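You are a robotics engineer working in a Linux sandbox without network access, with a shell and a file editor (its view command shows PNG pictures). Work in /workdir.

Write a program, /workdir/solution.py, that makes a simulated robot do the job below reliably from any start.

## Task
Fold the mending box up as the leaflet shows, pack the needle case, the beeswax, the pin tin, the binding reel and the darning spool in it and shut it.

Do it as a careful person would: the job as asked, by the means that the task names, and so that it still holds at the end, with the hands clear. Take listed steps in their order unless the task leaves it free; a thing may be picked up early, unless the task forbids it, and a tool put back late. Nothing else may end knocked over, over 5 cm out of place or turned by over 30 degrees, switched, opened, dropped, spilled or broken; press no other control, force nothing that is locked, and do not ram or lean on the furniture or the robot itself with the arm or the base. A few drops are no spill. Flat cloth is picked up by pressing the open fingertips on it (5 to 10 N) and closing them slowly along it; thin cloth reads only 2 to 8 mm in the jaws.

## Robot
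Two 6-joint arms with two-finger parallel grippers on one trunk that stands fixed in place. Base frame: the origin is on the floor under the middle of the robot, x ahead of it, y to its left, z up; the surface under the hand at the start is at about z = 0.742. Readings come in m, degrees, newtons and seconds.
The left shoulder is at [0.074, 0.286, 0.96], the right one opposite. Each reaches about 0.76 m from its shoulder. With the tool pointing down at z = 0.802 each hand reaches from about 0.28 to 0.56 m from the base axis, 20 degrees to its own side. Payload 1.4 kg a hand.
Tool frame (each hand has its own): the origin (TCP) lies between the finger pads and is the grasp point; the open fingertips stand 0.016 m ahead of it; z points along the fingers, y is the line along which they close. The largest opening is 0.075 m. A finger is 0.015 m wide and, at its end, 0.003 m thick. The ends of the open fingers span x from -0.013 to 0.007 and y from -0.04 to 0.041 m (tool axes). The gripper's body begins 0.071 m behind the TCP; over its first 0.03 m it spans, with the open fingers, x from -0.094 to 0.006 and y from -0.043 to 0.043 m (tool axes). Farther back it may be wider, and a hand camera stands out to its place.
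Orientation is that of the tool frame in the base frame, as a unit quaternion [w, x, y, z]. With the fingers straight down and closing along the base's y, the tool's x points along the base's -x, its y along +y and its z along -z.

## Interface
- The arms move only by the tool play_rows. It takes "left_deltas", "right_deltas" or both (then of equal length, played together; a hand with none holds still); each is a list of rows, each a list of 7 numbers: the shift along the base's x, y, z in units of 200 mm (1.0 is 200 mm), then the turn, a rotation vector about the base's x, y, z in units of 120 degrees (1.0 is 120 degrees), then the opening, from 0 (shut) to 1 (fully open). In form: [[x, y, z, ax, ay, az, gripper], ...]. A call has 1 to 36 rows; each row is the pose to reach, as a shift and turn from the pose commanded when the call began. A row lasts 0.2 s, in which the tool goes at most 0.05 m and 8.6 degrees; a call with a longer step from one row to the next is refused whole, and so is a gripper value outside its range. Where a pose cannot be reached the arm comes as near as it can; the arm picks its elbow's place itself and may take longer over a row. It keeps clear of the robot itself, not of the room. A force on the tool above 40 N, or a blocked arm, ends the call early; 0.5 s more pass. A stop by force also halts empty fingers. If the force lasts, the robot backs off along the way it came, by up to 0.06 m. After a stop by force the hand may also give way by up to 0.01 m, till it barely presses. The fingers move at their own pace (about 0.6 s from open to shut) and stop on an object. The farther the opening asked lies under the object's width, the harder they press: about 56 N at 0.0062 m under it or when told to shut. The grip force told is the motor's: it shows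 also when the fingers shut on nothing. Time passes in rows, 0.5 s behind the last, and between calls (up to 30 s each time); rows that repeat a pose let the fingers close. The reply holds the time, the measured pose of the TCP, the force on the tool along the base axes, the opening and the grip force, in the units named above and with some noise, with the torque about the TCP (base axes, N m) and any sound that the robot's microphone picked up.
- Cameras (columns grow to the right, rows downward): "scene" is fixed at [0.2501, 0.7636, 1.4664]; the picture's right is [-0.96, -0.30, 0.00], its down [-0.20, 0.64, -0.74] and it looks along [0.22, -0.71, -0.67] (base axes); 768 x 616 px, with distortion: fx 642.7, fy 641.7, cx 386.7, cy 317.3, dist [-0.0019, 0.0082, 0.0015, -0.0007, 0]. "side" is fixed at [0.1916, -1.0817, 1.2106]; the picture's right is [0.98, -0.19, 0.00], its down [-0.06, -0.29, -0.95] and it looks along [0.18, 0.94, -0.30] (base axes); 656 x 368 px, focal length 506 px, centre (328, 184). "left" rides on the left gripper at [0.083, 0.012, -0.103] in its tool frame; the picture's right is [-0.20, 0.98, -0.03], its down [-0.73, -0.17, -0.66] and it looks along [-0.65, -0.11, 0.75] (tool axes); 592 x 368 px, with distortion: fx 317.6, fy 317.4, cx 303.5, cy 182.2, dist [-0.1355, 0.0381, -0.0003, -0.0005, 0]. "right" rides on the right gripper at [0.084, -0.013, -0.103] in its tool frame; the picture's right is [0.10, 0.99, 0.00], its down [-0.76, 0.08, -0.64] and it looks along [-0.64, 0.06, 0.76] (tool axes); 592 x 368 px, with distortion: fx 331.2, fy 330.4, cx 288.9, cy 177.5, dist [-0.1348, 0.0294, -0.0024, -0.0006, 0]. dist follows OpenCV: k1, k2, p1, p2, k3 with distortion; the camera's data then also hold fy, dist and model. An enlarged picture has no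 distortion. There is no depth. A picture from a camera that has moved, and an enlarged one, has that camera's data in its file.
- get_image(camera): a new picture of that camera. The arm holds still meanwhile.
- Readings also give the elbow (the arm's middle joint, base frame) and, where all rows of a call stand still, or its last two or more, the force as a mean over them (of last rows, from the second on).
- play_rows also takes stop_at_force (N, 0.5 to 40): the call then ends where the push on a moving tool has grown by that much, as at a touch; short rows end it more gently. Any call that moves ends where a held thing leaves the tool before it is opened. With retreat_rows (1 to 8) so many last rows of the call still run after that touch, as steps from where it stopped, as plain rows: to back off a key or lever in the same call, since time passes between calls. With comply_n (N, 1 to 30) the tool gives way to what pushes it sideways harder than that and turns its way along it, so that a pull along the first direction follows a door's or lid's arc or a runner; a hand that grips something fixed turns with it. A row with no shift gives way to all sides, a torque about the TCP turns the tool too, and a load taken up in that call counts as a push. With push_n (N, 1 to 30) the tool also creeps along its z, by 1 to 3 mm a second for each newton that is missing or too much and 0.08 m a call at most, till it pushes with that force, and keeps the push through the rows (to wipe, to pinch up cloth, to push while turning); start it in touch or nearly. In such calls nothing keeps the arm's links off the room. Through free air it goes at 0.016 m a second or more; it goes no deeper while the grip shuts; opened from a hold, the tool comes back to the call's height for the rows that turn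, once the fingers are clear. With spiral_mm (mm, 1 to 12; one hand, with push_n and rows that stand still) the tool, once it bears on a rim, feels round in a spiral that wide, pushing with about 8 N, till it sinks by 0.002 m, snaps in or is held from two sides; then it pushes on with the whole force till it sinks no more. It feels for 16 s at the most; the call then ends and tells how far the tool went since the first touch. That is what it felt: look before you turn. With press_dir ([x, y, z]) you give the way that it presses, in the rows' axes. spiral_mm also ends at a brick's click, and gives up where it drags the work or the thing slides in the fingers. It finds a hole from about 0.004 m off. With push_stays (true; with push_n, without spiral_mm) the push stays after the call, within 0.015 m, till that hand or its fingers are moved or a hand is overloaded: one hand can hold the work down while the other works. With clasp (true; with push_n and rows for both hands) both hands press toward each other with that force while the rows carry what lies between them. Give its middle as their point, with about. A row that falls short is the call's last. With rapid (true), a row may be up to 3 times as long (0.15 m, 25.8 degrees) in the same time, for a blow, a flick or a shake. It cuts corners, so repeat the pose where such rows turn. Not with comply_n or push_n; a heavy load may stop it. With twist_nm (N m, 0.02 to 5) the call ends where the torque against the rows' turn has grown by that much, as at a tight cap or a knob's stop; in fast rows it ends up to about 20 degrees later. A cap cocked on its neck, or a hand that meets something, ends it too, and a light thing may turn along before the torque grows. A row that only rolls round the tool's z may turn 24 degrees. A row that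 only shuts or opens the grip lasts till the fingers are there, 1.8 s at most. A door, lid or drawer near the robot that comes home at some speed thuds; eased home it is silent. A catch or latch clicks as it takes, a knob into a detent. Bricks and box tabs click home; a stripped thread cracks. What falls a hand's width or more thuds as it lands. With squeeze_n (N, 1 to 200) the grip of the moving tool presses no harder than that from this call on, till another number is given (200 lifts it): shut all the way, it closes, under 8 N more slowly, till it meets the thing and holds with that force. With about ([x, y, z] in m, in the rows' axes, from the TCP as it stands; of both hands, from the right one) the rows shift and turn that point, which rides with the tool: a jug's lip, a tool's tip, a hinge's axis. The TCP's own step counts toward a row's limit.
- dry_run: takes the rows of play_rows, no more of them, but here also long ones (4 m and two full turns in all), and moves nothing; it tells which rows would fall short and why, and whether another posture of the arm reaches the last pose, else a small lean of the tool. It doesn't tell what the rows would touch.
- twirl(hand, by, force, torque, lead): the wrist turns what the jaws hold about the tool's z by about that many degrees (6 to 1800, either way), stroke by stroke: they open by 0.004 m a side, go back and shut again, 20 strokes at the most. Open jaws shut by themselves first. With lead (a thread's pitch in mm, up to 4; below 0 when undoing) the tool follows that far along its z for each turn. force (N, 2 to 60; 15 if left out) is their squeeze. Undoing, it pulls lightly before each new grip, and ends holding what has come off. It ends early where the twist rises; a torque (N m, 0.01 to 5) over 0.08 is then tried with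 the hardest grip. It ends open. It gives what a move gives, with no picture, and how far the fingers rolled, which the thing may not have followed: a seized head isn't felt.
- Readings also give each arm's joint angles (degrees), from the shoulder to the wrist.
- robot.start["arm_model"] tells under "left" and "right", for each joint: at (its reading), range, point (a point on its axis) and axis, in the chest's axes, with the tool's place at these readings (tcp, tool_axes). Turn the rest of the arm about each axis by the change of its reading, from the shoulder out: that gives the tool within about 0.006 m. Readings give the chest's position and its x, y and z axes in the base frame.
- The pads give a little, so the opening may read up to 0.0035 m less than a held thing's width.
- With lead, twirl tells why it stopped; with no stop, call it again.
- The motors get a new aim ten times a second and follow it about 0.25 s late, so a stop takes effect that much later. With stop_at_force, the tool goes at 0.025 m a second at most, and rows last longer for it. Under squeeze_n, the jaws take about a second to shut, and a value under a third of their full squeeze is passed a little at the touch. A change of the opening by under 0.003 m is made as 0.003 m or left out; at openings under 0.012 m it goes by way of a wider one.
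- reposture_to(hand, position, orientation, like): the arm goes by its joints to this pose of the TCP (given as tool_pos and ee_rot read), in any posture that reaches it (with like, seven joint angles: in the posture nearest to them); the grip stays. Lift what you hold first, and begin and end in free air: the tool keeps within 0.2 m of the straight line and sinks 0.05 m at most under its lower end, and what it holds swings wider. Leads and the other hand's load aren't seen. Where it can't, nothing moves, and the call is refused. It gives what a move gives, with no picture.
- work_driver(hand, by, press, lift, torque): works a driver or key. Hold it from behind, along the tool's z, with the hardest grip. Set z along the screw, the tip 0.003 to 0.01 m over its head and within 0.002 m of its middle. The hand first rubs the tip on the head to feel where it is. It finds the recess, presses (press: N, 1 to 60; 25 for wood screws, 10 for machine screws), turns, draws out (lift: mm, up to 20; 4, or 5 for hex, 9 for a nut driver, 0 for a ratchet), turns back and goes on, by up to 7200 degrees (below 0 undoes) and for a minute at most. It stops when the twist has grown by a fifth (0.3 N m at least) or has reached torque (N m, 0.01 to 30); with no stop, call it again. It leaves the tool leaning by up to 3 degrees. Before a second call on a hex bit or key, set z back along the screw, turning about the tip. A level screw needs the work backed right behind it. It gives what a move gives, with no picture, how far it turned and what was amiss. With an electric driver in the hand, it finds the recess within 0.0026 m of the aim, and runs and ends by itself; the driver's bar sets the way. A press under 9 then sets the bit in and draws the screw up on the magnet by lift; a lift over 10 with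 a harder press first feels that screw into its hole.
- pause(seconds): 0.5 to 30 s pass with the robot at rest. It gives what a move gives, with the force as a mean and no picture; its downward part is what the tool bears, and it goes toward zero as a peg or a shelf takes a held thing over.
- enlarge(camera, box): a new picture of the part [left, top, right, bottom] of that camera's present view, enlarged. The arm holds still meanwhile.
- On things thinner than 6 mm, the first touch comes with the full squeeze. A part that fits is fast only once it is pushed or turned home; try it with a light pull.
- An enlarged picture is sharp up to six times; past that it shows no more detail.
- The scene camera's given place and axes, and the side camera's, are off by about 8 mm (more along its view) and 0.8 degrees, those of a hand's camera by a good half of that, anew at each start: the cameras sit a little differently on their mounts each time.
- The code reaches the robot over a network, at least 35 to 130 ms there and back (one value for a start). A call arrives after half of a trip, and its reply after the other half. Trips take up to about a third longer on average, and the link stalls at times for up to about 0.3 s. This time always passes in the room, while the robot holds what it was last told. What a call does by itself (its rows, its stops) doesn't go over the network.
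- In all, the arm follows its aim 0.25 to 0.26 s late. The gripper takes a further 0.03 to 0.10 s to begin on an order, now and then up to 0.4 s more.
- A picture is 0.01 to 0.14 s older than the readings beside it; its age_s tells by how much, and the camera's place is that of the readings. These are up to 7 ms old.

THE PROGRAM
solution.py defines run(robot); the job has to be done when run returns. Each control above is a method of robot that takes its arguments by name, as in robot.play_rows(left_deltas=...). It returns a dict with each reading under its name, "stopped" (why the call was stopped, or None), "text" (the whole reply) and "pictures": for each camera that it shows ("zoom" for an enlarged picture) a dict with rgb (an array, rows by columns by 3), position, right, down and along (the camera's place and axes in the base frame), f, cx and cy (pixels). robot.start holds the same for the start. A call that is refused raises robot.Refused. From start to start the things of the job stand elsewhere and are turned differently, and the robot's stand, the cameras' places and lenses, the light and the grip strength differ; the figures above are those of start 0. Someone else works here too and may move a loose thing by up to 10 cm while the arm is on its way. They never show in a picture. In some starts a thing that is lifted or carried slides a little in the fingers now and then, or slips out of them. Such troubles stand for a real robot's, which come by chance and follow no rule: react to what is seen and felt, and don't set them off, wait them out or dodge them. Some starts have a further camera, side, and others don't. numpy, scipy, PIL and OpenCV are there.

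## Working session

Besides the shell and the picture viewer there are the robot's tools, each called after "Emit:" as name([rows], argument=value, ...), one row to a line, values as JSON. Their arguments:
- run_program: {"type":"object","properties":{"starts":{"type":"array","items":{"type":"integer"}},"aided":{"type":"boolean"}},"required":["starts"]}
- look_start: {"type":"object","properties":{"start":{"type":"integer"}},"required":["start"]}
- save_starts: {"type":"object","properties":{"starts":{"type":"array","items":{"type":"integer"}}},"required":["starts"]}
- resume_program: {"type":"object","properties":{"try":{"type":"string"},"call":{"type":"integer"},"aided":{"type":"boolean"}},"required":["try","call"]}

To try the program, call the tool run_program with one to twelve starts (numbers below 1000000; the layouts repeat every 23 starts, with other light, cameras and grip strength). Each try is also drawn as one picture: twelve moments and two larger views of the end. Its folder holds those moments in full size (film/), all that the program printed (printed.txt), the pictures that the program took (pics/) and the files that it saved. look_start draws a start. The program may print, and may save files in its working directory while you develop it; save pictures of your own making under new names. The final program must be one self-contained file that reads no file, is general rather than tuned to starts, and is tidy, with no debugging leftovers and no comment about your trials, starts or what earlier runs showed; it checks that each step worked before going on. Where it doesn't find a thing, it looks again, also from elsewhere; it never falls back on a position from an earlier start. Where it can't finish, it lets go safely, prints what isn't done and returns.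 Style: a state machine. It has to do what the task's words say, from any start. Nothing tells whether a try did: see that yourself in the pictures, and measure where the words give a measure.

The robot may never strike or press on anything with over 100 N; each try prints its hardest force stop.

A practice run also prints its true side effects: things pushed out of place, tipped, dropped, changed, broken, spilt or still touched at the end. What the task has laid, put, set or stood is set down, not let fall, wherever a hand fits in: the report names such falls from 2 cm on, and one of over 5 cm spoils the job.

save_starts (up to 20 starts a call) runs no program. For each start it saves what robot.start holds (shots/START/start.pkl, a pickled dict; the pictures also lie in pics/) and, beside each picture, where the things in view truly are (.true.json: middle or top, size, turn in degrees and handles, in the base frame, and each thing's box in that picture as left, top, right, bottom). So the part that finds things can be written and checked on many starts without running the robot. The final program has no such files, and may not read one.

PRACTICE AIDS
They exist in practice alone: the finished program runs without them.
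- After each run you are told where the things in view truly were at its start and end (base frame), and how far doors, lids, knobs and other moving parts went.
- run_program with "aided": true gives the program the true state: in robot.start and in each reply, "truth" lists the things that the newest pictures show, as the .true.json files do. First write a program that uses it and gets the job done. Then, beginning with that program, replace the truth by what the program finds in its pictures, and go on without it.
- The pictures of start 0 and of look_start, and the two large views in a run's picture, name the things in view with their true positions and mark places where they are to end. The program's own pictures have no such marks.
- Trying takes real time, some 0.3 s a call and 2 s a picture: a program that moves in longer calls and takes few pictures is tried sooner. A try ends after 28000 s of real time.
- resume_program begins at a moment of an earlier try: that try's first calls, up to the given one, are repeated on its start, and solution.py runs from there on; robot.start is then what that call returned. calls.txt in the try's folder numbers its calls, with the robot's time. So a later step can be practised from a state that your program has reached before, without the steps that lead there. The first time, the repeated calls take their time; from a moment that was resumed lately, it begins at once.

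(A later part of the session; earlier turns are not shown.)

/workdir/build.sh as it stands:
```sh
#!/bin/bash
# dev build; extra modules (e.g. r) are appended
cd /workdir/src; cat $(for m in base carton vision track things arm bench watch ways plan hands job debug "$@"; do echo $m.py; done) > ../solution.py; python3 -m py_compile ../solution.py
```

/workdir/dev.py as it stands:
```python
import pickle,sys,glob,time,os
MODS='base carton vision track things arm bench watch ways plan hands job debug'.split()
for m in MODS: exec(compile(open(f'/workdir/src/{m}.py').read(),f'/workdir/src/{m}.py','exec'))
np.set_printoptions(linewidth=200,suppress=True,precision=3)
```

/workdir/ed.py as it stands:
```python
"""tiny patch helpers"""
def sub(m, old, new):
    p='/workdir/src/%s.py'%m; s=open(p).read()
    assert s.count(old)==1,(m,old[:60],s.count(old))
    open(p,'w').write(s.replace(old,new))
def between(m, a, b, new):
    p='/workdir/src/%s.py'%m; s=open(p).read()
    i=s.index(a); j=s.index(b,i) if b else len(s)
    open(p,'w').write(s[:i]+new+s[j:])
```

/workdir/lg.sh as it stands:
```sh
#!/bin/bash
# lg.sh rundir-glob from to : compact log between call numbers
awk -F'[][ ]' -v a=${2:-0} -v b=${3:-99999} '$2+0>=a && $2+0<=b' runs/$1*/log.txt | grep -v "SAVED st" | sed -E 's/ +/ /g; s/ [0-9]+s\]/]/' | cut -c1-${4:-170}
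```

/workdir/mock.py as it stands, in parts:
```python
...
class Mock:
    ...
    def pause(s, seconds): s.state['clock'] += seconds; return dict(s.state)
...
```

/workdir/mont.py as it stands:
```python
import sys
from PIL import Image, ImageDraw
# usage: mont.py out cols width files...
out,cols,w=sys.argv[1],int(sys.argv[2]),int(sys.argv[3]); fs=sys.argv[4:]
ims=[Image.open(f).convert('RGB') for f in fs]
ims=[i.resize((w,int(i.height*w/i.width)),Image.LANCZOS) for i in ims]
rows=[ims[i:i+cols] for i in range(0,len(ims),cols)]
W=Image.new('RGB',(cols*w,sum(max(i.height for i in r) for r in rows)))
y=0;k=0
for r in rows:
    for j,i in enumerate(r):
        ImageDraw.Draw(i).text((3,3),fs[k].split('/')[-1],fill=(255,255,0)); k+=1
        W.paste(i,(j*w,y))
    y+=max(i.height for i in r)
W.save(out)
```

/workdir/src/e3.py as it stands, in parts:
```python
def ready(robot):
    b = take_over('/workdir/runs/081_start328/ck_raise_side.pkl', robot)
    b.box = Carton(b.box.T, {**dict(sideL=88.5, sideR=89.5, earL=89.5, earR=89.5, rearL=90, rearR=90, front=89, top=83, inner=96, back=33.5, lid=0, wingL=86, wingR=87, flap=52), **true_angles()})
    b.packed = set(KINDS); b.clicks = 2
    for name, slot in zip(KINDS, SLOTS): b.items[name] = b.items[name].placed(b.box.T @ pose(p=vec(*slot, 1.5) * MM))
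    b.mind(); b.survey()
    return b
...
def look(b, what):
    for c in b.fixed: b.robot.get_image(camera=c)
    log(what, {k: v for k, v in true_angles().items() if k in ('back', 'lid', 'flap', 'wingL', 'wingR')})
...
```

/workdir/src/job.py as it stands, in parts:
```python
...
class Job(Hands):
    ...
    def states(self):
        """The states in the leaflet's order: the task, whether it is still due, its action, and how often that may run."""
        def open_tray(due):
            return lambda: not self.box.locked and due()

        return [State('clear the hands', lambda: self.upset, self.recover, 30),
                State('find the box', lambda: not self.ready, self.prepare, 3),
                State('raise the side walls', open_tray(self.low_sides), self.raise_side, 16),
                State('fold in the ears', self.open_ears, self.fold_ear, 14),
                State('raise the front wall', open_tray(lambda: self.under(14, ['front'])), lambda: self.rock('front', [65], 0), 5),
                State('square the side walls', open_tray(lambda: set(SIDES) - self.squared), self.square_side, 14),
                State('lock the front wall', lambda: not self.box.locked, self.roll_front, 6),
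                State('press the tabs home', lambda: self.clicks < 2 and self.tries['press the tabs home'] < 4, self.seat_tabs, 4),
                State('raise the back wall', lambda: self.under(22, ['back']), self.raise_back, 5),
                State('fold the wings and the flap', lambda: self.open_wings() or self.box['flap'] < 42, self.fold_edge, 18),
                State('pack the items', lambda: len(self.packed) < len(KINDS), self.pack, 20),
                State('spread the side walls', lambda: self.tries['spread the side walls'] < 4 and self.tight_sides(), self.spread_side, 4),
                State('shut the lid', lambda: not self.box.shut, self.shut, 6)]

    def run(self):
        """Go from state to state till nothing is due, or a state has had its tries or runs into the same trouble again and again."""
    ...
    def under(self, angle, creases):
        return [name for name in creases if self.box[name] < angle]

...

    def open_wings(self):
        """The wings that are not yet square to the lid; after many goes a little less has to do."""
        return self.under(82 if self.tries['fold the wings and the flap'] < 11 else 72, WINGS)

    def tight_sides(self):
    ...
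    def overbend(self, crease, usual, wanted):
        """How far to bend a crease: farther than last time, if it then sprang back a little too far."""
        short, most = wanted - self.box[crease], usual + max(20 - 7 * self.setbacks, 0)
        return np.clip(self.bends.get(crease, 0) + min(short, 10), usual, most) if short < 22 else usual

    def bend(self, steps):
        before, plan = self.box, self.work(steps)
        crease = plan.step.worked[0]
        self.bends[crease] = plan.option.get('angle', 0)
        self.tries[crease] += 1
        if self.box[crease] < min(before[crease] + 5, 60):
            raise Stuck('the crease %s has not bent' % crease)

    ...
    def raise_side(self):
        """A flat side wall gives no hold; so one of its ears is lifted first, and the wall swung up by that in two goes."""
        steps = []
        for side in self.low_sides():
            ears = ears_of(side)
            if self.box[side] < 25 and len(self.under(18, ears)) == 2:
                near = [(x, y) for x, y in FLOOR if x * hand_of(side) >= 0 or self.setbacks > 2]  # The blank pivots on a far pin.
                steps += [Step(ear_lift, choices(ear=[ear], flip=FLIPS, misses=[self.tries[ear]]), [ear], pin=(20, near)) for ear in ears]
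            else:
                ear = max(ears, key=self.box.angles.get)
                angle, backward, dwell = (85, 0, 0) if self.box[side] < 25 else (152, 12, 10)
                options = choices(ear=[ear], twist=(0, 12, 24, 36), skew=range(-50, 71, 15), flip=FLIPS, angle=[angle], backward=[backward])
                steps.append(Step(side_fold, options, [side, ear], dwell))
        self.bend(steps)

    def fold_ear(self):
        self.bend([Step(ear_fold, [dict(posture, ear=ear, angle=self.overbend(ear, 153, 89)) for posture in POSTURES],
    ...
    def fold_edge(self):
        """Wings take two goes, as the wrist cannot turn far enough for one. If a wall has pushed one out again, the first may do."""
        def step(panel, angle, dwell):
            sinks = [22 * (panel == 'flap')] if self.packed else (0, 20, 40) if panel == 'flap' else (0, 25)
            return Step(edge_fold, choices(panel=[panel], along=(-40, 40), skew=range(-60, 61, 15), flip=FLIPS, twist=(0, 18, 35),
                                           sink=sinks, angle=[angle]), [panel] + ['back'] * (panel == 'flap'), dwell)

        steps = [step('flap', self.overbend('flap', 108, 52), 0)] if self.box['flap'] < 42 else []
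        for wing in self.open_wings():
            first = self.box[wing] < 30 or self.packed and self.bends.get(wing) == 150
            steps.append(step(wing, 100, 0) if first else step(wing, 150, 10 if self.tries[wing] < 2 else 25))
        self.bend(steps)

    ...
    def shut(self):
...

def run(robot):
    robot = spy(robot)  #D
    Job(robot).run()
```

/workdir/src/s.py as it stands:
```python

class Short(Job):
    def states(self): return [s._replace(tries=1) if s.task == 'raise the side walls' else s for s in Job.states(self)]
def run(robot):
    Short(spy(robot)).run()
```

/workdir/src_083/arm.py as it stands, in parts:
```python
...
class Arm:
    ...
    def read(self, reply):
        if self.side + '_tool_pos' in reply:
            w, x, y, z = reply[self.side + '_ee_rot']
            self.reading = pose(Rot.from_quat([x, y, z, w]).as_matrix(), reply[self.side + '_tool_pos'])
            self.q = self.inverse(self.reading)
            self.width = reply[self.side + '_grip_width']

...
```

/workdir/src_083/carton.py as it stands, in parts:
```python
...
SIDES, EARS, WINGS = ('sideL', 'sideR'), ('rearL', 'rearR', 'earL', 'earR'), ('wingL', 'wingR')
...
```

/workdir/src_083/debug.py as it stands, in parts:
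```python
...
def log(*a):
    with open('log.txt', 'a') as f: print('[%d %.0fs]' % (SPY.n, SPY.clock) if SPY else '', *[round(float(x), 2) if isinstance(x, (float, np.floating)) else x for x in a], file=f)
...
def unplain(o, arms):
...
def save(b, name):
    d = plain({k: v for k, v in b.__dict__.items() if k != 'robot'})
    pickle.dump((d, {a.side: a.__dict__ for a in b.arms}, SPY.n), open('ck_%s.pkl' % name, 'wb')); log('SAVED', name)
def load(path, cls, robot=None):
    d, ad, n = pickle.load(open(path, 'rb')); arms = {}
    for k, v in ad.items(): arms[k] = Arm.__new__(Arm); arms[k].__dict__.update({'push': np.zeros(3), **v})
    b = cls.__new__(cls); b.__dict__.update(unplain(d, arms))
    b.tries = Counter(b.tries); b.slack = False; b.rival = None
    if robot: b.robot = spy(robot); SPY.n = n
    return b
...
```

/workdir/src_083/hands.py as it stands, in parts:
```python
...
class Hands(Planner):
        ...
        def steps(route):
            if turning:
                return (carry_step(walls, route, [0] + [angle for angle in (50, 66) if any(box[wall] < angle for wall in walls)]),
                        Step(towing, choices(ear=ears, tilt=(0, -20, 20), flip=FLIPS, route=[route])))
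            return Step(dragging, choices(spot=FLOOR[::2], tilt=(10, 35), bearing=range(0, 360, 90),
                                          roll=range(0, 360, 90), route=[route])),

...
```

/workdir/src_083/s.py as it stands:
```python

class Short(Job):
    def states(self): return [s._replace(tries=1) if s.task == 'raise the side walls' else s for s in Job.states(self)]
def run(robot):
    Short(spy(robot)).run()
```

```bash
cd /workdir && cut -c1-200 runs/086_start328/log.txt | grep -v "raise err\|lower err\|glance"; python3 mont.py /tmp/m.png 1 500 runs/086_start328/film/11_*.png
```

```text
[81 1523s] now | TRUE [0.367, 0.155, 0.74] 34.0 0 back=34 flap=52.6 lid=-1.5 rearL=90.8 rearR=90.3 wingL=86.4 wingR=87
[84 1524s]   survey (0.389 0.155 36)  707 0.84 ERR 1.0mm 0.6 
[84 1524s] == edge_fold left panel=flap along=40 skew=15 flip=-1 twist=18 sink=20 angle=137 0.47
[96 1537s]     . grip err [ 0.07 -1.05  1.45] F 0.0 w 2.0 flap=70/52
[98 1539s]     . bend err [ 1.28 -3.36  2.08] F 0.0 w 2.0 back=14/33 flap=136/137
[104 1547s]   survey (0.396 0.150 34) flap=22 back=25 670 0.83 flap ERR 0.8mm 0.6 flap-48
[106 1555s]   survey (0.397 0.150 35) flap=69 back=26 927 0.87 ERR 1.5mm 0.6 
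[108 1555s] creased {'flap': 69.4, 'lid': -1.4, 'wingR': 86.9, 'wingL': 86.4, 'back': 27.3}
[109 1566s] == steadying right depth=10 skew=-15 flip=1 0.8
[118 1577s] == lid_push left x=0 tilt=30 bearing=140 roll=150 0.87
[149 1607s]   lowered 457 0.91 ERR 1.6mm 0.6 
[149 1607s] == tucking right x=0 skew=-45 flip=1 0.33
[168 1628s]     . tuck err [-5.09 -0.51 -1.37] F 1.4 w 43.9 lid=63/63
[171 1630s]     . tuck err [-6.12 -0.08  0.35] F 2.7 w 43.9 flap=86/91 lid=64/65
[173 1631s]     . tuck err [-5.92 -1.16 -0.34] F 3.3 w 44.0 flap=100/106 lid=68/68
[178 1634s]     . tuck err [-6.03 -0.91 -0.76] F 3.7 w 44.0 flap=111/116 lid=72/72
[183 1638s]     . tuck err [-6.11  1.36  0.17] F 3.5 w 44.0 flap=110/110 lid=77/78
[185 1639s]     . free err [-1.91 -3.78 -0.89] F 2.0 w 47.0 flap=96/97 lid=80/80
[187 1641s]     . free err [-0.11  0.65  1.81] F 2.0 w 54.1 flap=96/97 lid=80/82
[189 1642s]     . free err [ 1.09 -0.33  0.88] F 2.0 w 51.1 flap=95/97 lid=80/82
[191 1643s]     . shut err [-1.01 -2.11 -2.86] F 4.0 w 51.1 flap=89/90 lid=91/90
[193 1645s]     . press err [-4.09 -3.39 -3.38] F 12.0 w 51.1 flap=88/90 lid=92/90
[200 1666s]   survey (0.397 0.150 34) back=90 lid=99 flap=85 469 0.78 ERR 1.0mm 0.2 
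[202 1666s] shut {'back': 90.5}
[205 1690s] later {'back': 90.5}
[208 1711s] later {'back': 90.5}
```

View /tmp/m.png

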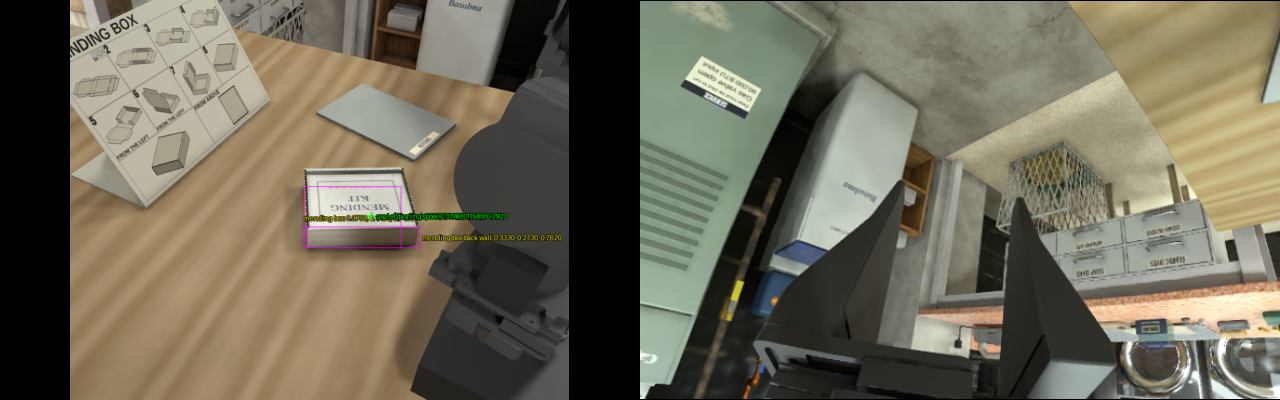

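```bash
cd /workdir && diff -rq src src_083; sed -n '/^class Carton/,$p' src/carton.py; python3 - <<'EOF'
from PIL import Image
im=Image.open('/workdir/runs/086_start328/film.png'); print(im.size)
w,h=im.size; im.crop((0,int(h*0.6),w,h)).save('/tmp/m.png')
EOF
```

```text
Files src/e3.py and src_083/e3.py differ
Files src/job.py and src_083/job.py differ
class Carton:
    """The pose of the floor's middle, and each crease's angle in degrees."""

    def __init__(self, T, angles=None):
        self.T = T
        self.angles = dict.fromkeys(NAMES[1:], 0.0)
        self.angles.update(angles or {})
        frames = {'floor': T}
        for name in NAMES[1:]:
            p = PANELS[name]
            frames[name] = frames[p['parent']] @ turn_about(p['hinge'], p['axis'], self.angles[name] * DEG)
        self.frame = frames
        self.stack = np.array(list(frames.values()))
        self.locked = bool(self['front'] > 70)  # without its tabs in the floor, the front wall springs open
        self.held = {name: angle for name, angle in LOCKED.items() if self.locked and (self['back'] > 20 or not name.startswith('rear'))}
        self.shut = self.locked and bool(self['back'] + self['lid'] > 176)  # without its flap tucked in, so does the lid
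        self.held.update(TUCKED if self.shut else {})
        self.loose = [name for name in NAMES[1:] if name not in self.held]

    def __getitem__(self, name):
        return self.angles[name]

    def bent(self, **angles):
        return Carton(self.T, {**self.angles, **angles})

    def placed(self, T):
        return Carton(T, self.angles)

    def at(self, x, y, z=0.0, panel='floor'):
        return apply(self.frame[panel], vec(x, y, z) * MM)

    def along(self, x, y, z=0.0, panel='floor'):
        return self.frame[panel][:3, :3] @ vec(x, y, z)

    def carry(self, index, flat):
        """Where flat points on the numbered panels are."""
        F = self.stack[index]
        return np.einsum('nij,nj->ni', F[:, :3, :3], flat) + F[:, :3, 3]

    def outline(self):
        return self.carry(EDGE_OF, EDGE_AT)

    def hides(self, eye, P, own):
        """Which points lie behind another panel than their own."""
        hidden = np.zeros(len(P), bool)
        for i, panel in enumerate(PANELS.values()):
            back = inv(self.stack[i])
            e, Q = apply(back, eye), apply(back, P)
            face = np.sign(e[2]) * THICK / 2
            k = np.where(((Q[:, 2] - face) * np.sign(e[2]) < -0.6 * MM) & (own != i))[0]
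            if len(k):
                for level in (face, np.clip(Q[k, 2], -THICK / 2, THICK / 2)):
                    hidden[k] |= within(panel['outline'], Q[k] + (e - Q[k]) * ((level - Q[k, 2]) / (e[2] - Q[k, 2]))[:, None])
        return hidden


def box_distance(P, low, high):
    return np.linalg.norm(np.maximum(np.maximum(np.subtract(low, P), P - high), 0), axis=-1)


def ball_gap(A, B):
    """The least room between each set of balls in A and the one set B."""
    return ((cdist(A.reshape(-1, 4)[:, :3], B[:, :3]) - B[:, 3]).min(1).reshape(A.shape[:-1]) - A[..., 3]).min(-1)


def panel_gaps(frames, balls):
    """The room between each ball and each panel, as [..., ball, panel]."""
    gaps = []
    for i, panel in enumerate(PANELS.values()):
        F = frames[..., i, :3, :]
        local = (balls[..., :3] - F[..., None, :, 3]) @ F[..., :3]
        gaps.append(box_distance(local, [*panel['outline'].min(0), -THICK / 2], [*panel['outline'].max(0), THICK / 2]) - balls[..., 3])
    return np.stack(gaps, -1)
(1280, 1000)
```

View /tmp/m.png

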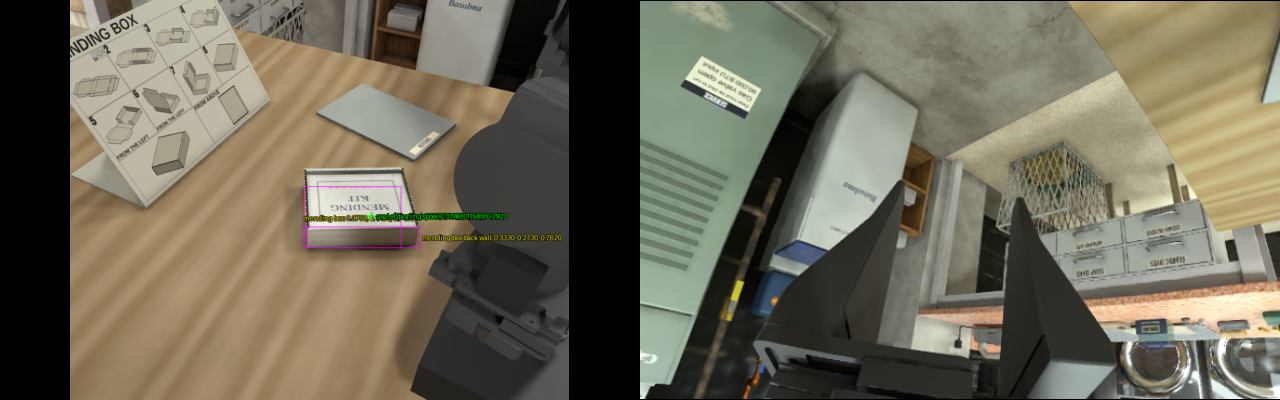

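```bash
cd /workdir && cat > t24.py <<'EOF'
from dev import *
import re
for d in sorted(glob.glob('runs/069*')+glob.glob('runs/071*')):
    L=open(d+'/log.txt').read().splitlines(); out=[]
    for i,l in enumerate(L):
        if '== edge_fold' in l:
            o=dict(re.findall(r'(\w+)=(\S+)',l))
            n=None
            for m in L[i+1:]:
                if '==' in m: break
                if 'survey' in m: n=int(m[1:].split()[0])
            if n is None: continue
            k=pickle.load(open(d+'/look_%04d.pkl'%n,'rb')); g=unplain({x:k[x] for x in ('true','got')},{})
            t=g['true'] or g['got']
            out.append('%s%s/s%s t%s>%.0f,b%.0f'%(o['panel'][0],o['angle'],o['sink'],o['twist'],t[o['panel']],t['back']))
        elif out and '== carrying' in l: out.append('C')
        elif out and '== rocking' in l: out.append('R')
        elif '== pack' in l: break
    print(d[-3:],' '.join(out))
EOF
python3 t24.py
```

```text
288 w100/s0 t18>48,b34 f108/s0 t35>53,b33 C w150/s25 t0>88,b32 C w100/s0 t35>55,b31 w150/s0 t35>95,b30
289 f108/s0 t0>54,b31 w100/s0 t35>46,b30 C w100/s0 t35>47,b28 w150/s0 t35>86,b27 w150/s0 t35>87,b27
290 f108/s0 t35>53,b33 C w100/s0 t18>48,b31 C w150/s25 t0>89,b30 C w100/s0 t35>47,b29 w150/s25 t0>89,b29
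291 f108/s0 t35>54,b33 w100/s0 t18>48,b33 C w150/s25 t0>89,b32 C w100/s0 t35>47,b30 w150/s0 t0>88,b30 C
292 w100/s0 t18>48,b36 f108/s0 t35>60,b36 C w150/s25 t0>95,b36 C w100/s0 t35>46,b35 w150/s25 t0>89,b35
293 f108/s0 t35>60,b33 C w100/s0 t0>49,b30 C w150/s25 t35>95,b28 w100/s0 t35>55,b28 C w150/s0 t0>95,b28
294 w100/s0 t18>48,b35 f108/s0 t35>52,b34 C w150/s0 t18>88,b33 C w100/s0 t35>55,b31 w150/s0 t35>95,b30
295 f108/s20 t18>60,b30 w100/s0 t0>55,b29 C w150/s0 t35>95,b28 C w100/s0 t35>55,b26 C w150/s0 t0>89,b27
297 f108/s0 t35>53,b38 C w100/s0 t18>48,b37 C w150/s25 t35>87,b34 C w100/s0 t35>55,b34 w150/s25 t0>95,b34
298 f108/s0 t18>52,b36 C w100/s0 t18>48,b34 C w150/s0 t0>88,b33 C w100/s0 t35>48,b30 w150/s0 t0>95,b30
305 
309 f108/s0 t35>52,b33 C w100/s0 t35>46,b33 w150/s25 t35>87,b30 C w100/s0 t35>55,b29 w150/s25 t0>95,b29
310 f108/s0 t35>60,b35 w100/s0 t35>55,b33 C w150/s0 t35>86,b32 C w100/s0 t35>48,b30 w150/s0 t35>95,b29
311 f108/s0 t35>52,b29 C w100/s0 t35>46,b28 C w150/s0 t18>88,b28 C w100/s0 t35>46,b27 w150/s0 t35>86,b26
312 f108/s0 t0>53,b31 w100/s0 t35>47,b29 C w150/s25 t35>87,b28 w100/s0 t35>46,b26 w150/s0 t35>85,b27
313 f108/s0 t0>54,b32 w100/s0 t35>47,b30 C w150/s25 t18>88,b29 w100/s0 t35>47,b27 w150/s0 t35>86,b28
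314 w100/s0 t35>47,b35 f108/s20 t0>60,b33 C w100/s0 t0>55,b32 C w150/s25 t35>95,b31 C w150/s0 t35>86,b31
315 w100/s0 t18>48,b36 f108/s0 t35>60,b34 C w150/s0 t0>88,b34 C w100/s0 t35>47,b33 C w150/s0 t35>95,b32
316 f108/s0 t35>52,b34 w100/s0 t35>47,b32 C w150/s25 t0>89,b32 C w100/s0 t35>55,b32 w150/s25 t0>95,b31
317 f108/s20 t0>53,b34 C w100/s0 t0>48,b33 C w150/s0 t35>87,b31 C w100/s0 t35>55,b30 C w150/s25 t0>89,b31
```

```bash
cd /workdir && python3 - <<'EOF'
from ed import *
sub('job', "lambda: self.open_wings() or self.box['flap'] < 42, self.fold_edge, 18)", "self.open_edges, self.fold_edge, 18)")
sub('job', '''    def open_wings(self):
        """The wings that are not yet square to the lid; after many goes a little less has to do."""
        return self.under(82 if self.tries['fold the wings and the flap'] < 11 else 72, WINGS)
''', '''    def open_edges(self):
        """The wings and the flap, if not yet bent far enough; after many goes a little less has to do."""
        less = 10 * (self.tries['fold the wings and the flap'] > 10)
        return self.under(82 - less, WINGS) + self.under(52 - less, ['flap'])
''')
between('job', "        steps = [step('flap', self.overbend", "        self.bend(steps)\n\n    def pack", """        steps = []
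        for panel in self.open_edges():
            if panel == 'flap':  # Less bent it could not be tucked in; more bent it would lack the spring that holds the lid shut.
                steps.append(step(panel, self.overbend(panel, 108, 61), 15))
            elif self.box[panel] < 30 or self.packed and self.bends.get(panel) == 150:
                steps.append(step(panel, 100, 0))
            else:
                steps.append(step(panel, 150, 10 if self.tries[panel] < 2 else 25))
""")
between('e3', "def run(robot):", None, """def run(robot):
    b = ready(robot)
    try: b.shut()
    except Stuck as e: log('STUCK', e); b.upset = True; b.setbacks = 1
    look(b, 'first'); save(b, 'first')
    b.run()
    b.robot.pause(seconds=20); look(b, 'later')
""")
EOF
./build.sh e e3 && grep -n "open_wings" src/*.py
```

```text
(no output)
```

Emit:
resume_program(try="077_start328", call=838, aided=true)

```text
start 328: the program ran to its end; ended at 2566 s after 730 calls; force stops 0; side effects: none; picture: runs/087_start328/film.png
truly, at the start (base frame, m): mending box middle [0.344, 0.243, 0.74], turned -102.0 degrees; needle case middle [0.4, -0.188, 0.756], turned -132.0 degrees; mending box inside top [0.346, 0.243, 0.742], turned -102.0 degrees; beeswax middle [0.408, -0.084, 0.757], turned 165.0 degrees; pin tin middle [0.487, -0.129, 0.758], turned 168.0 degrees; binding reel middle [0.539, -0.154, 0.758], turned -106.0 degrees; darning spool middle [0.471, -0.178, 0.763], turned -79.0 degrees; notions board middle [0.458, -0.152, 0.743], turned -99.0 degrees; mending box right side middle [0.32, 0.133, 0.74], turned to 0.0 degrees (shut 90.0, open 0.0); mending box right back ear middle [0.416, 0.112, 0.74], turned to 0.0 degrees (shut 90.0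, open 0.0); mending box right front ear middle [0.222, 0.154, 0.74], turned to -0.0 degrees (shut 90.0, open 0.0); mending box back wall middle [0.44, 0.223, 0.74], turned to -0.0 degrees (shut 90.0, open 0.0); mending box front wall middle [0.248, 0.264, 0.74], turned to -0.0 degrees (shut 90.0, open 0.0); mending box wall top middle [0.224, 0.27, 0.74], turned to -0.0 degrees (shut 90.0, open 0.0); mending box right lid wing middle [0.512, 0.101, 0.74], turned to 0.0 degrees (shut 90.0, open 0.0); mending box inner wall middle [0.2, 0.275, 0.74], turned to 0.0 degrees (shut 90.0, open 0.0)
truly, at the end (base frame, m): mending box middle [0.43, 0.155, 0.74], turned 43.0 degrees; mending box back wall middle [0.377, 0.212, 0.762], turned to 87.2 degrees (shut 90.0, open 0.0)
truly, parts that move: mending box right side turns from 90 (shut) to 0 (open) degrees: 0 at the start, 0 to 89.5 on the way, 89.5 at the end; mending box right back ear turns from 90 (shut) to 0 (open) degrees: 0 at the start, 0 to 97 on the way, 89.5 at the end; mending box right front ear turns from 90 (shut) to 0 (open) degrees: -0 at the start, -0 to 90.9 on the way, 89.5 at the end; mending box back wall turns from 90 (shut) to 0 (open) degrees: -0 at the start, -0 to 90.6 on the way, 87.2 at the end; mending box front wall turns from 90 (shut) to 0 (open) degrees: -0 at the start, -0 to 90.7 on the way, 89.4 at the end; mending box wall top turns from 90 (shut) to 0 (open) degrees: -0 at the start, -0 to 81.1 on the way, 81 at the end; mending box right lid wing turns from 90 (shut) to 0 (open) degrees: 0 at the start, 0 to 87.4 on the way, 87.4 at the end; mending box inner wall turns from 90 (shut) to 0 (open) degrees: 0 at the start, 0 to 99.7 on the way, 97.9 at the end
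The box is folded, packed and shut.
```

```bash
cd /workdir && cut -c1-170 runs/087_start328/log.txt | grep -v "raise err\|lower err\|glance" | head -120
```

```text
[81 1523s] now | TRUE [0.367, 0.155, 0.74] 34.0 0 back=34 flap=52.6 lid=-1.5 rearL=90.8 rearR=90.3 wingL=86.4 wingR=87
[84 1524s]   survey (0.389 0.155 36)  709 0.84 ERR 1.0mm 0.6 
[84 1524s] == steadying right depth=10 skew=-15 flip=1 0.78
[94 1539s] == lid_push left x=0 tilt=30 bearing=140 roll=150 0.87
[124 1566s]   lowered 471 0.92 ERR 1.4mm 0.4 
[124 1566s] == tucking right x=0 skew=-45 flip=1 0.33
[145 1589s]     . tuck err [-8.33 -0.35 -2.03] F 2.5 w 44.9 flap=62/70 lid=66/63
[150 1592s]     . tuck err [-6.16  1.49  0.  ] F 3.4 w 45.0 flap=54/91 lid=74/65
[156 1597s]     . tuck err [-9.75 -2.35 -1.83] F 3.9 w 45.1 flap=54/106 lid=78/68
[162 1601s]     . tuck err [-7.23 -3.4  -1.6 ] F 4.2 w 45.2 flap=54/116 lid=83/72
[168 1606s]     . tuck err [14.65 -0.61  6.  ] F 4.0 w 45.2 flap=36/110 lid=87/78
[170 1607s]     . free err [-4.23 -9.64 -7.7 ] F 2.0 w 49.0 flap=44/97 lid=86/80
[172 1608s]     . free err [-3.54 -6.39 -5.8 ] F 2.0 w 52.9 flap=44/97 lid=86/82
[174 1610s]     . free err [-3.94 -5.71 -4.47] F 2.0 w 52.9 flap=44/97 lid=86/82
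[176 1611s]     . shut err [-3.02 -6.8   3.01] F 4.0 w 52.7 flap=12/90 lid=89/90
[178 1612s]     . press err [-5.02 -6.47  3.76] F 12.0 w 52.6 flap=9/90 lid=89/90
[185 1634s]   survey (0.394 0.154 31) back=50 lid=52 flap=23 390 0.86 flap ERR 0.2mm 0.4 
[187 1641s]   survey (0.394 0.154 31) back=50 lid=52 flap=27 562 0.82 flap ERR 1.3mm 0.3 flap+4
[189 1650s]   survey (0.395 0.153 31) back=50 lid=53 flap=22 760 0.84 ERR 1.6mm 0.4 
[191 1650s] first {'flap': 22.6, 'wingL': 86.5, 'lid': 52.5, 'wingR': 87.0, 'back': 50.1}
[191 1650s] SAVED first
[191 1650s] SAVED fold_wings
[191 1650s] place [ 0.46  0.16 31.35] 0.6 3.0 0.1
[191 1650s] == carrying left panel=front along=-40 angle=0 skew=-20 flip=1 0.87
[200 1668s]     . grip err [ 0.24  0.54 -2.03] F 0.0 w 8.6 
[206 1680s]   survey (0.461 0.155 31)  438 0.90 ERR 2.3mm 0.6 
[206 1680s] == edge_fold right panel=flap along=-40 skew=45 flip=-1 twist=0 sink=22 angle=108 0.71
[218 1695s]     . grip err [ 1.46 -0.78  0.76] F 0.0 w 2.0 
[220 1700s]     . bend err [ 3.67 -4.37  2.68] F 0.0 w 2.0 back=34/48 flap=105/108
[227 1724s]   survey (0.456 0.160 32) flap=58 back=49 421 0.89 ERR 3.0mm 0.3 
[227 1724s] SAVED spread_side
[227 1724s] place [0.38 0.12 1.57] 0.61 6.29 0.1
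[227 1724s] == carrying right panel=sideL along=-40 angle=0 skew=20 flip=-1 0.87
[239 1745s]     . grip err [-0.93 -0.67 -1.01] F 0.0 w 2.2 
[245 1755s]   survey (0.377 0.118 2)  499 0.89 ERR 3.0mm 0.7 
[245 1755s] == carrying right panel=sideR along=0 angle=0 skew=-45 flip=1 0.7
[253 1766s]     . grip err [2.03 2.64 0.67] F 0.0 w 2.0 
[259 1775s]   survey (0.380 0.118 2)  504 0.90 ERR 3.3mm 0.7 
[259 1775s] SAVED shut_lid
[259 1775s] place [  0.38   0.12 -13.38] 0.66 2.0 0.08
[259 1775s] == carrying left panel=front along=-40 angle=0 skew=0 flip=1 1.0
[271 1792s]     . grip err [0.91 1.37 0.27] F 0.0 w 8.6 
[277 1803s]   survey (0.381 0.123 -12)  579 0.89 ERR 1.6mm 0.6 
[277 1803s] == steadying right depth=10 skew=15 flip=1 0.88
[286 1816s] == lid_push left x=0 tilt=30 bearing=180 roll=150 1.0
[316 1839s]   lowered 381 0.79 ERR 1.7mm 0.4 
[316 1839s] == tucking right x=0 skew=-15 flip=-1 0.86
[337 1865s]     . tuck err [  5.69 -19.69  -0.29] F 2.0 w 43.8 flap=58/70 lid=72/63
[343 1869s]     . tuck err [  4.76 -30.99  -3.71] F 3.1 w 43.6 flap=58/91 lid=76/65
[349 1873s]     . tuck err [  4.8  -37.12  -4.77] F 3.6 w 43.4 flap=58/106 lid=80/68
[355 1878s]     . tuck err [  4.83 -41.8   -9.61] F 4.0 w 43.4 flap=54/116 lid=86/72
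[361 1882s]     . tuck err [ 11.11 -36.91  -5.86] F 3.8 w 43.4 flap=42/110 lid=88/78
[363 1883s]     . free err [  2.55 -29.2   -5.5 ] F 2.0 w 48.8 flap=39/97 lid=88/80
[365 1884s]     . free err [  1.94 -27.27  -1.71] F 2.0 w 51.4 flap=39/97 lid=88/82
[367 1886s]     . free err [  2.28 -27.46  -0.53] F 2.0 w 51.4 flap=39/97 lid=88/82
[369 1887s]     . shut err [  1.85 -27.05   8.85] F 4.0 w 51.4 flap=22/90 lid=90/90
[371 1889s]     . press err [  2.07 -27.87   7.6 ] F 12.0 w 51.2 flap=-0/90 lid=92/90
[378 1913s]   survey (0.388 0.147 -14) back=66 lid=42 flap=84 469 0.78 flap ERR 2.1mm 0.7 wingL+4 flap+88 lid-13 back+16
[382 1921s]   survey (0.389 0.148 -14) back=102 lid=77 flap=85 474 0.66 ERR 3.1mm 0.7 flap+89 lid+22 back+52
[384 1933s]   survey (0.388 0.145 -14) back=52 lid=55 flap=-4 881 0.84 ERR 1.3mm 0.8 flap-43 lid-33
[384 1933s] place [ 0.5   0.16 23.17] 0.49 8.39 0.1
[386 1962s] == carrying right panel=sideL along=-40 angle=0 skew=20 flip=-1 0.87
[398 1975s]     . grip err [-0.3  -0.66 -0.41] F 0.0 w 2.2 back=39/53
[404 1987s]   survey (0.489 0.162 24)  485 0.79 ERR 2.1mm 0.7 flap-5 lid-5
[404 1987s] place [ 0.46  0.12 46.1 ] 0.64 4.15 0.05
[404 1987s] == carrying right panel=sideL along=-40 angle=0 skew=20 flip=-1 0.87
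[416 2004s]     . grip err [0.1  0.74 0.4 ] F 0.0 w 2.2 back=39/43 lid=55/51
[422 2015s]   survey (0.458 0.118 46)  485 0.83 ERR 0.9mm 0.4 wingR+54
[422 2015s] == edge_fold right panel=flap along=-40 skew=30 flip=-1 twist=18 sink=22 angle=108 0.73
[434 2029s]     . grip err [-1.61 -0.52  1.46] F 0.0 w 2.0 flap=23/5 wingR=87/141
[436 2034s]     . bend err [ 0.09 -1.37  4.19] F 0.0 w 2.0 back=22/40 flap=102/108 wingR=87/141
[443 2059s]   survey (0.445 0.132 46) flap=54 back=41 507 0.87 ERR 1.2mm 0.2 wingR+54
[443 2059s] == steadying right depth=10 skew=-45 flip=1 0.62
[452 2076s] == lid_push left x=0 tilt=30 bearing=180 roll=180 1.0
[483 2098s]   lowered 424 0.89 ERR 1.5mm 0.3 wingR+54
[483 2098s] == tucking right x=0 skew=-45 flip=1 0.7
[500 2116s]     . tuck err [-11.64   1.36  -7.15] F 2.4 w 43.7 back=85/90 flap=57/70 lid=76/63
[506 2120s]     . tuck err [-10.82   1.04  -0.9 ] F 3.3 w 43.7 back=85/90 flap=57/91 lid=79/65
[512 2125s]     . tuck err [-9.21 -2.78 -0.42] F 3.8 w 43.8 back=86/90 flap=57/106 lid=82/68
[518 2129s]     . tuck err [-4.18 -4.15  0.52] F 4.1 w 44.0 back=86/90 flap=54/116 lid=86/72
[524 2133s]     . tuck err [17.12 -1.24  6.24] F 4.0 w 43.8 back=87/90 flap=35/110 lid=89/78
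[526 2134s]     . free err [-3.09 -9.82 -5.46] F 2.0 w 46.9 flap=38/97 lid=88/80
[528 2136s]     . free err [-4.26 -4.96 -4.65] F 2.0 w 53.0 back=86/90 flap=44/97 lid=88/82
[530 2137s]     . free err [-4.48 -5.69 -3.63] F 2.0 w 53.0 back=86/90 flap=44/97 lid=88/82
[532 2139s]     . shut err [-4.23 -3.27  4.44] F 4.0 w 49.8 back=87/90 flap=25/90 lid=90/90
[534 2140s]     . press err [-6.56 -2.95  2.25] F 12.0 w 49.8 back=87/90 flap=4/90 lid=91/90
[541 2161s]   survey (0.447 0.131 45) back=46 lid=54 flap=29 434 0.86 flap ERR 2.0mm 0.5 flap+5 wingR+54
[543 2170s]   survey (0.447 0.132 45) back=49 lid=49 flap=120 596 0.77 flap ERR 2.3mm 0.5 flap+96 lid-6 wingL+4 wingR+53
[546 2185s]   survey (0.448 0.130 45) back=47 lid=54 flap=23 894 0.85 ERR 1.1mm 0.5 wingR+55
[546 2185s] place [ 0.46  0.16 45.36] 0.65 2.41 0.09
[546 2185s] == carrying right panel=sideL along=-40 angle=0 skew=20 flip=-1 0.87
[555 2208s]     . grip err [-1.86 -0.24 -2.05] F 0.0 w 2.2 
[561 2217s]   survey (0.457 0.151 45)  511 0.88 ERR 1.2mm 0.2 wingR+54
[561 2217s] == edge_fold right panel=flap along=-40 skew=45 flip=-1 twist=0 sink=22 angle=108 0.59
[573 2232s]     . grip err [ 1.32 -1.01 -0.71] F 0.0 w 2.0 wingR=87/141
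[575 2236s]     . bend err [ 1.5  -2.71  1.34] F 0.0 w 2.0 back=30/47 flap=105/108 wingR=87/141
[582 2261s]   survey (0.450 0.157 45) flap=57 back=48 509 0.88 ERR 1.1mm 0.2 wingR+55
[582 2261s] == steadying right depth=10 skew=-45 flip=1 0.62
[590 2278s] == lid_push left x=0 tilt=30 bearing=180 roll=180 1.0
[619 2298s]   lowered 414 0.89 ERR 1.3mm 0.0 wingR+54
[619 2298s] == tucking right x=0 skew=-45 flip=1 0.63
[639 2319s]     . tuck err [-11.29   0.59  -5.86] F 2.2 w 44.0 back=85/90 flap=63/70 lid=75/63
[645 2324s]     . tuck err [-11.63   0.81  -0.36] F 3.2 w 44.0 back=85/90 flap=62/91 lid=79/65
[651 2328s]     . tuck err [-10.44  -3.07  -1.44] F 3.7 w 44.2 back=86/90 flap=62/106 lid=83/68
[657 2332s]     . tuck err [-4.34 -3.66  0.19] F 4.1 w 44.3 flap=54/116 lid=86/72
[663 2336s]     . tuck err [15.81 -0.79  6.85] F 3.9 w 44.2 flap=36/110 lid=89/78 wingR=87/141
[665 2338s]     . free err [-3.08 -8.72 -4.77] F 2.0 w 47.2 flap=40/97 lid=87/80
[667 2339s]     . free err [-3.82 -2.9  -3.79] F 2.0 w 53.0 flap=47/97 lid=87/82
[669 2340s]     . free err [-4.39 -2.84 -2.91] F 2.0 w 53.0 flap=48/97 lid=87/82
[671 2342s]     . shut err [-4.73 -1.15  4.94] F 4.0 w 49.9 flap=26/90 lid=90/90
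[673 2343s]     . press err [-6.59 -1.18  2.95] F 12.0 w 49.8 flap=3/90 lid=91/90
[680 2364s]   survey (0.452 0.155 44) back=47 lid=54 flap=23 438 0.87 flap ERR 2.0mm 0.5 wingR+54
[682 2373s]   survey (0.452 0.155 44) back=48 lid=52 flap=29 631 0.84 flap ERR 1.5mm 0.5 flap+5 wingR+54
[684 2382s]   survey (0.453 0.154 44) back=48 lid=54 flap=25 914 0.84 ERR 0.6mm 0.5 wingR+54
[685 2395s] == edge_fold right panel=flap along=-40 skew=45 flip=-1 twist=0 sink=22 angle=108 0.5
[695 2406s]     . grip err [ 0.15  0.44 -1.06] F 0.0 w 2.0 wingR=87/141
[697 2411s]     . bend err [ 2.21 -2.56  1.  ] F 0.0 w 2.0 back=30/48 flap=106/108 wingR=87/141
[704 2436s]   survey (0.448 0.159 44) flap=58 back=48 507 0.87 ERR 2.0mm 0.4 wingR+54
[704 2436s] == steadying right depth=10 skew=-45 flip=1 0.62
[714 2454s] == lid_push left x=0 tilt=30 bearing=180 roll=180 1.0
```

```bash
cd /workdir && cut -c1-170 runs/087_start328/log.txt | grep -v "glance" | tail -28; cat pic.py; python3 mont.py /tmp/m.png 1 640 runs/087_start328/film/11_*.png; sed -n '/^def spanning/,/^def lid_push/p' src/ways.py; sed -n '/def settle/,/^    def /p' src/bench.py
```

```text
[697 2411s]     . bend err [ 2.21 -2.56  1.  ] F 0.0 w 2.0 back=30/48 flap=106/108 wingR=87/141
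[704 2436s]   survey (0.448 0.159 44) flap=58 back=48 507 0.87 ERR 2.0mm 0.4 wingR+54
[704 2436s] == steadying right depth=10 skew=-45 flip=1 0.62
[714 2454s] == lid_push left x=0 tilt=30 bearing=180 roll=180 1.0
[724 2463s]     . raise err [  7.43 -16.6   12.84] F 4.4 w 0.0 back=63/48 wingR=87/141
[726 2464s]     . raise err [ 3.7  -1.21  4.29] F 0.0 w 0.0 back=55/60 lid=60/55 wingR=87/141
[728 2465s]     . raise err [3.21 1.59 2.55] F 0.0 w 0.0 back=63/72 lid=63/55 wingR=87/141
[731 2467s]     . raise err [2.83 1.25 3.79] F 1.8 w 0.0 back=72/80 lid=60/55 rearL=100/88 wingR=87/141
[733 2468s]     . lower err [ 3.46 -7.74  4.77] F 4.4 w 0.0 back=85/85 lid=62/55 wingR=87/141
[735 2468s]     . lower err [ 3.28 -4.64  4.45] F 3.2 w 0.0 back=85/90 lid=64/55 wingR=87/141
[737 2470s]     . lower err [-1.43  2.69 -1.53] F 2.3 w 0.0 back=82/90 lid=66/55 wingR=87/141
[739 2471s]     . lower err [-0.64  1.22 -0.46] F 2.5 w 0.0 back=82/90 lid=66/55 wingR=87/141
[741 2472s]     . lower err [-0.01  1.67 -0.57] F 2.6 w 0.0 back=83/90 lid=68/58 wingR=87/141
[745 2475s]   lowered 475 0.91 ERR 0.5mm 0.5 
[745 2475s] == tucking right x=0 skew=-45 flip=1 0.7
[766 2500s]     . tuck err [-9.96  1.92 -3.68] F 2.2 w 43.8 back=84/90 flap=69/70 lid=72/63
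[769 2502s]     . tuck err [-10.29   0.17   1.21] F 3.2 w 43.9 back=84/90 flap=83/91 lid=72/65
[773 2504s]     . tuck err [-9.93 -1.46  0.03] F 3.7 w 44.0 back=85/90 flap=94/106 lid=76/68
[779 2508s]     . tuck err [-9.65 -0.73 -1.36] F 4.0 w 44.2 back=85/90 flap=108/116 lid=80/72
[785 2513s]     . tuck err [-9.39  1.05 -1.22] F 3.8 w 44.0 back=86/90 flap=106/110 lid=85/78
[787 2514s]     . free err [-4.72 -1.81 -5.29] F 2.0 w 47.0 back=86/90 flap=90/97 lid=86/80
[789 2516s]     . free err [-2.61 -1.8  -2.32] F 2.0 w 54.1 back=86/90 flap=90/97 lid=87/82
[791 2517s]     . free err [-4.46 -1.55 -3.61] F 2.0 w 51.1 back=86/90 flap=90/97 lid=87/82
[793 2518s]     . shut err [-6.23 -3.8  -3.58] F 4.0 w 51.0 flap=85/90 lid=94/90
[795 2520s]     . press err [-7.55 -3.76 -2.01] F 12.0 w 51.1 flap=85/90 lid=94/90
[802 2540s]   survey (0.453 0.155 44) back=89 lid=93 flap=85 421 0.78 ERR 1.6mm 0.3 
[803 2540s] END | TRUE [0.43, 0.155, 0.74] 43.0 0 back=87.2
[806 2566s] later {'back': 87.2}
"""pic.py run scale calls... : montage of the pictures taken at these calls"""
import sys,glob,cv2,numpy as np
d=glob.glob('runs/%s*'%sys.argv[1])[0]; k=float(sys.argv[2]); want=list(map(int,sys.argv[3:]))
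pc=[int(c[0]) for c in map(str.split,open(d+'/calls.txt')) if c[-1] in('get_image','enlarge')]
P=sorted(glob.glob(d+'/pics/*.png'),key=lambda p:int(p.split('/')[-1].split('_')[0])); n=min(len(P),len(pc)); P,pc=P[-n:],pc[-n:]
I=[]
for w in want:
    j=int(np.argmin(np.abs(np.array(pc)-w))); im=cv2.imread(P[j]); s=k*700/im.shape[1]; im=cv2.resize(im,(int(k*700),int(im.shape[0]*s)))
    cv2.putText(im,str(pc[j]),(4,16),0,.5,(0,255,255)); I.append(im)
h=max(i.shape[0] for i in I); I=[np.pad(i,((0,h-i.shape[0]),(0,0),(0,0))) for i in I]; c=min(len(I),max(1,int(2.2/k))); I+=[0*I[0]]*(-len(I)%c)
cv2.imwrite('/tmp/m.png',np.vstack([np.hstack(I[i:i+c]) for i in range(0,len(I),c)]))
def spanning(box, upper, lower, skew, flip):
    """Tool pose and opening that put one fingertip on each of two points, which lie one behind the other."""
    x, y = -flip * box.along(1, 0), flip * unit(upper - lower)
    R = rot(flip * y * skew * DEG) @ np.column_stack([x, y, np.cross(x, y)])
    return pose(R, (upper + lower) / 2 - R @ (TIP - vec(0.006, 0, 0) * np.sign(skew) * flip)), np.linalg.norm(upper - lower)


def steadying(box, depth, skew, flip):
    """Hold the tray down and back while the lid comes over: one fingertip on top of the front wall, one before it."""
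    T, gap = spanning(box, box.at(0, -71.5, 44.5), box.at(0, -78, 44.5 - depth), skew, flip)
    touch, after = ['front', 'top', 'inner', 'earL', 'earR'], box.bent(back=90, lid=58)

    def at(phase, y, z, state=box, push=(0, 0)):
        return Station(phase, shifted(T, box.along(0, y, z) * MM), gap, state, touch, box.along(0, *push))

    return [at('over', -35, 25), at('near', -14, 4), at('meet', 0, 4), at('meet', 0, 0, box, (0, -5)), at('hold', 0, 0, after, (6, -18)),
            at('leave', 0, 0, after), at('leave', -20, 12, after)], abs(skew) / 120 + abs(depth - 10) / 20


def lid_push(box, x, tilt, bearing, roll):
```

View /tmp/m.png

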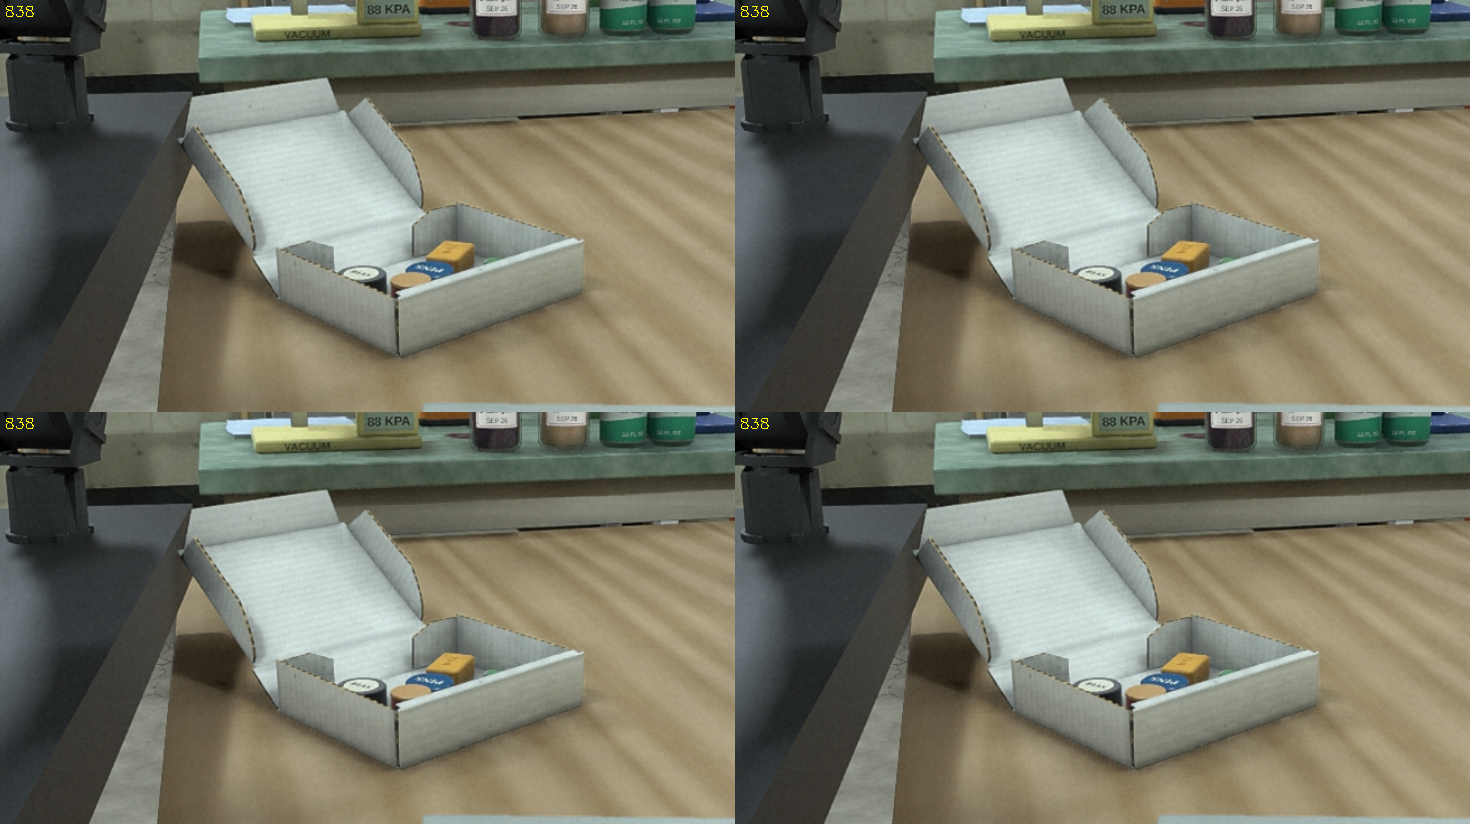

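```bash
cd /workdir; ./lg.sh 087 300 345 200; python3 pic.py 087 1.05 320 337 349 355
```

```text
[301] . raise err [2.22 0.7 2.82] F 0.3 w 0.0 back=62/80
[303] . lower err [ 1.44 -10.09 5.41] F 4.5 w 0.0 back=78/85 lid=58/53
[305] . lower err [ 1.18 -6.84 4.85] F 2.8 w 0.0 back=78/90 lid=62/53
[307] . lower err [ 1.07 -0.03 0.07] F 1.4 w 0.0 back=79/90 lid=62/53
[309] . lower err [ 1.51 -0.04 1.01] F 1.6 w 0.0 back=79/90 lid=62/53
[312] . lower err [ 1.23 -0.15 3.32] F 2.4 w 0.0 back=80/90 lid=63/58
[316] lowered 381 0.79 ERR 1.7mm 0.4 
[316] == tucking right x=0 skew=-15 flip=-1 0.86
[320] glance 450 0.77 ERR 4.8mm 0.4 lid-6 back+6
[337] . tuck err [ 5.69 -19.69 -0.29] F 2.0 w 43.8 flap=58/70 lid=72/63
[343] . tuck err [ 4.76 -30.99 -3.71] F 3.1 w 43.6 flap=58/91 lid=76/65
```

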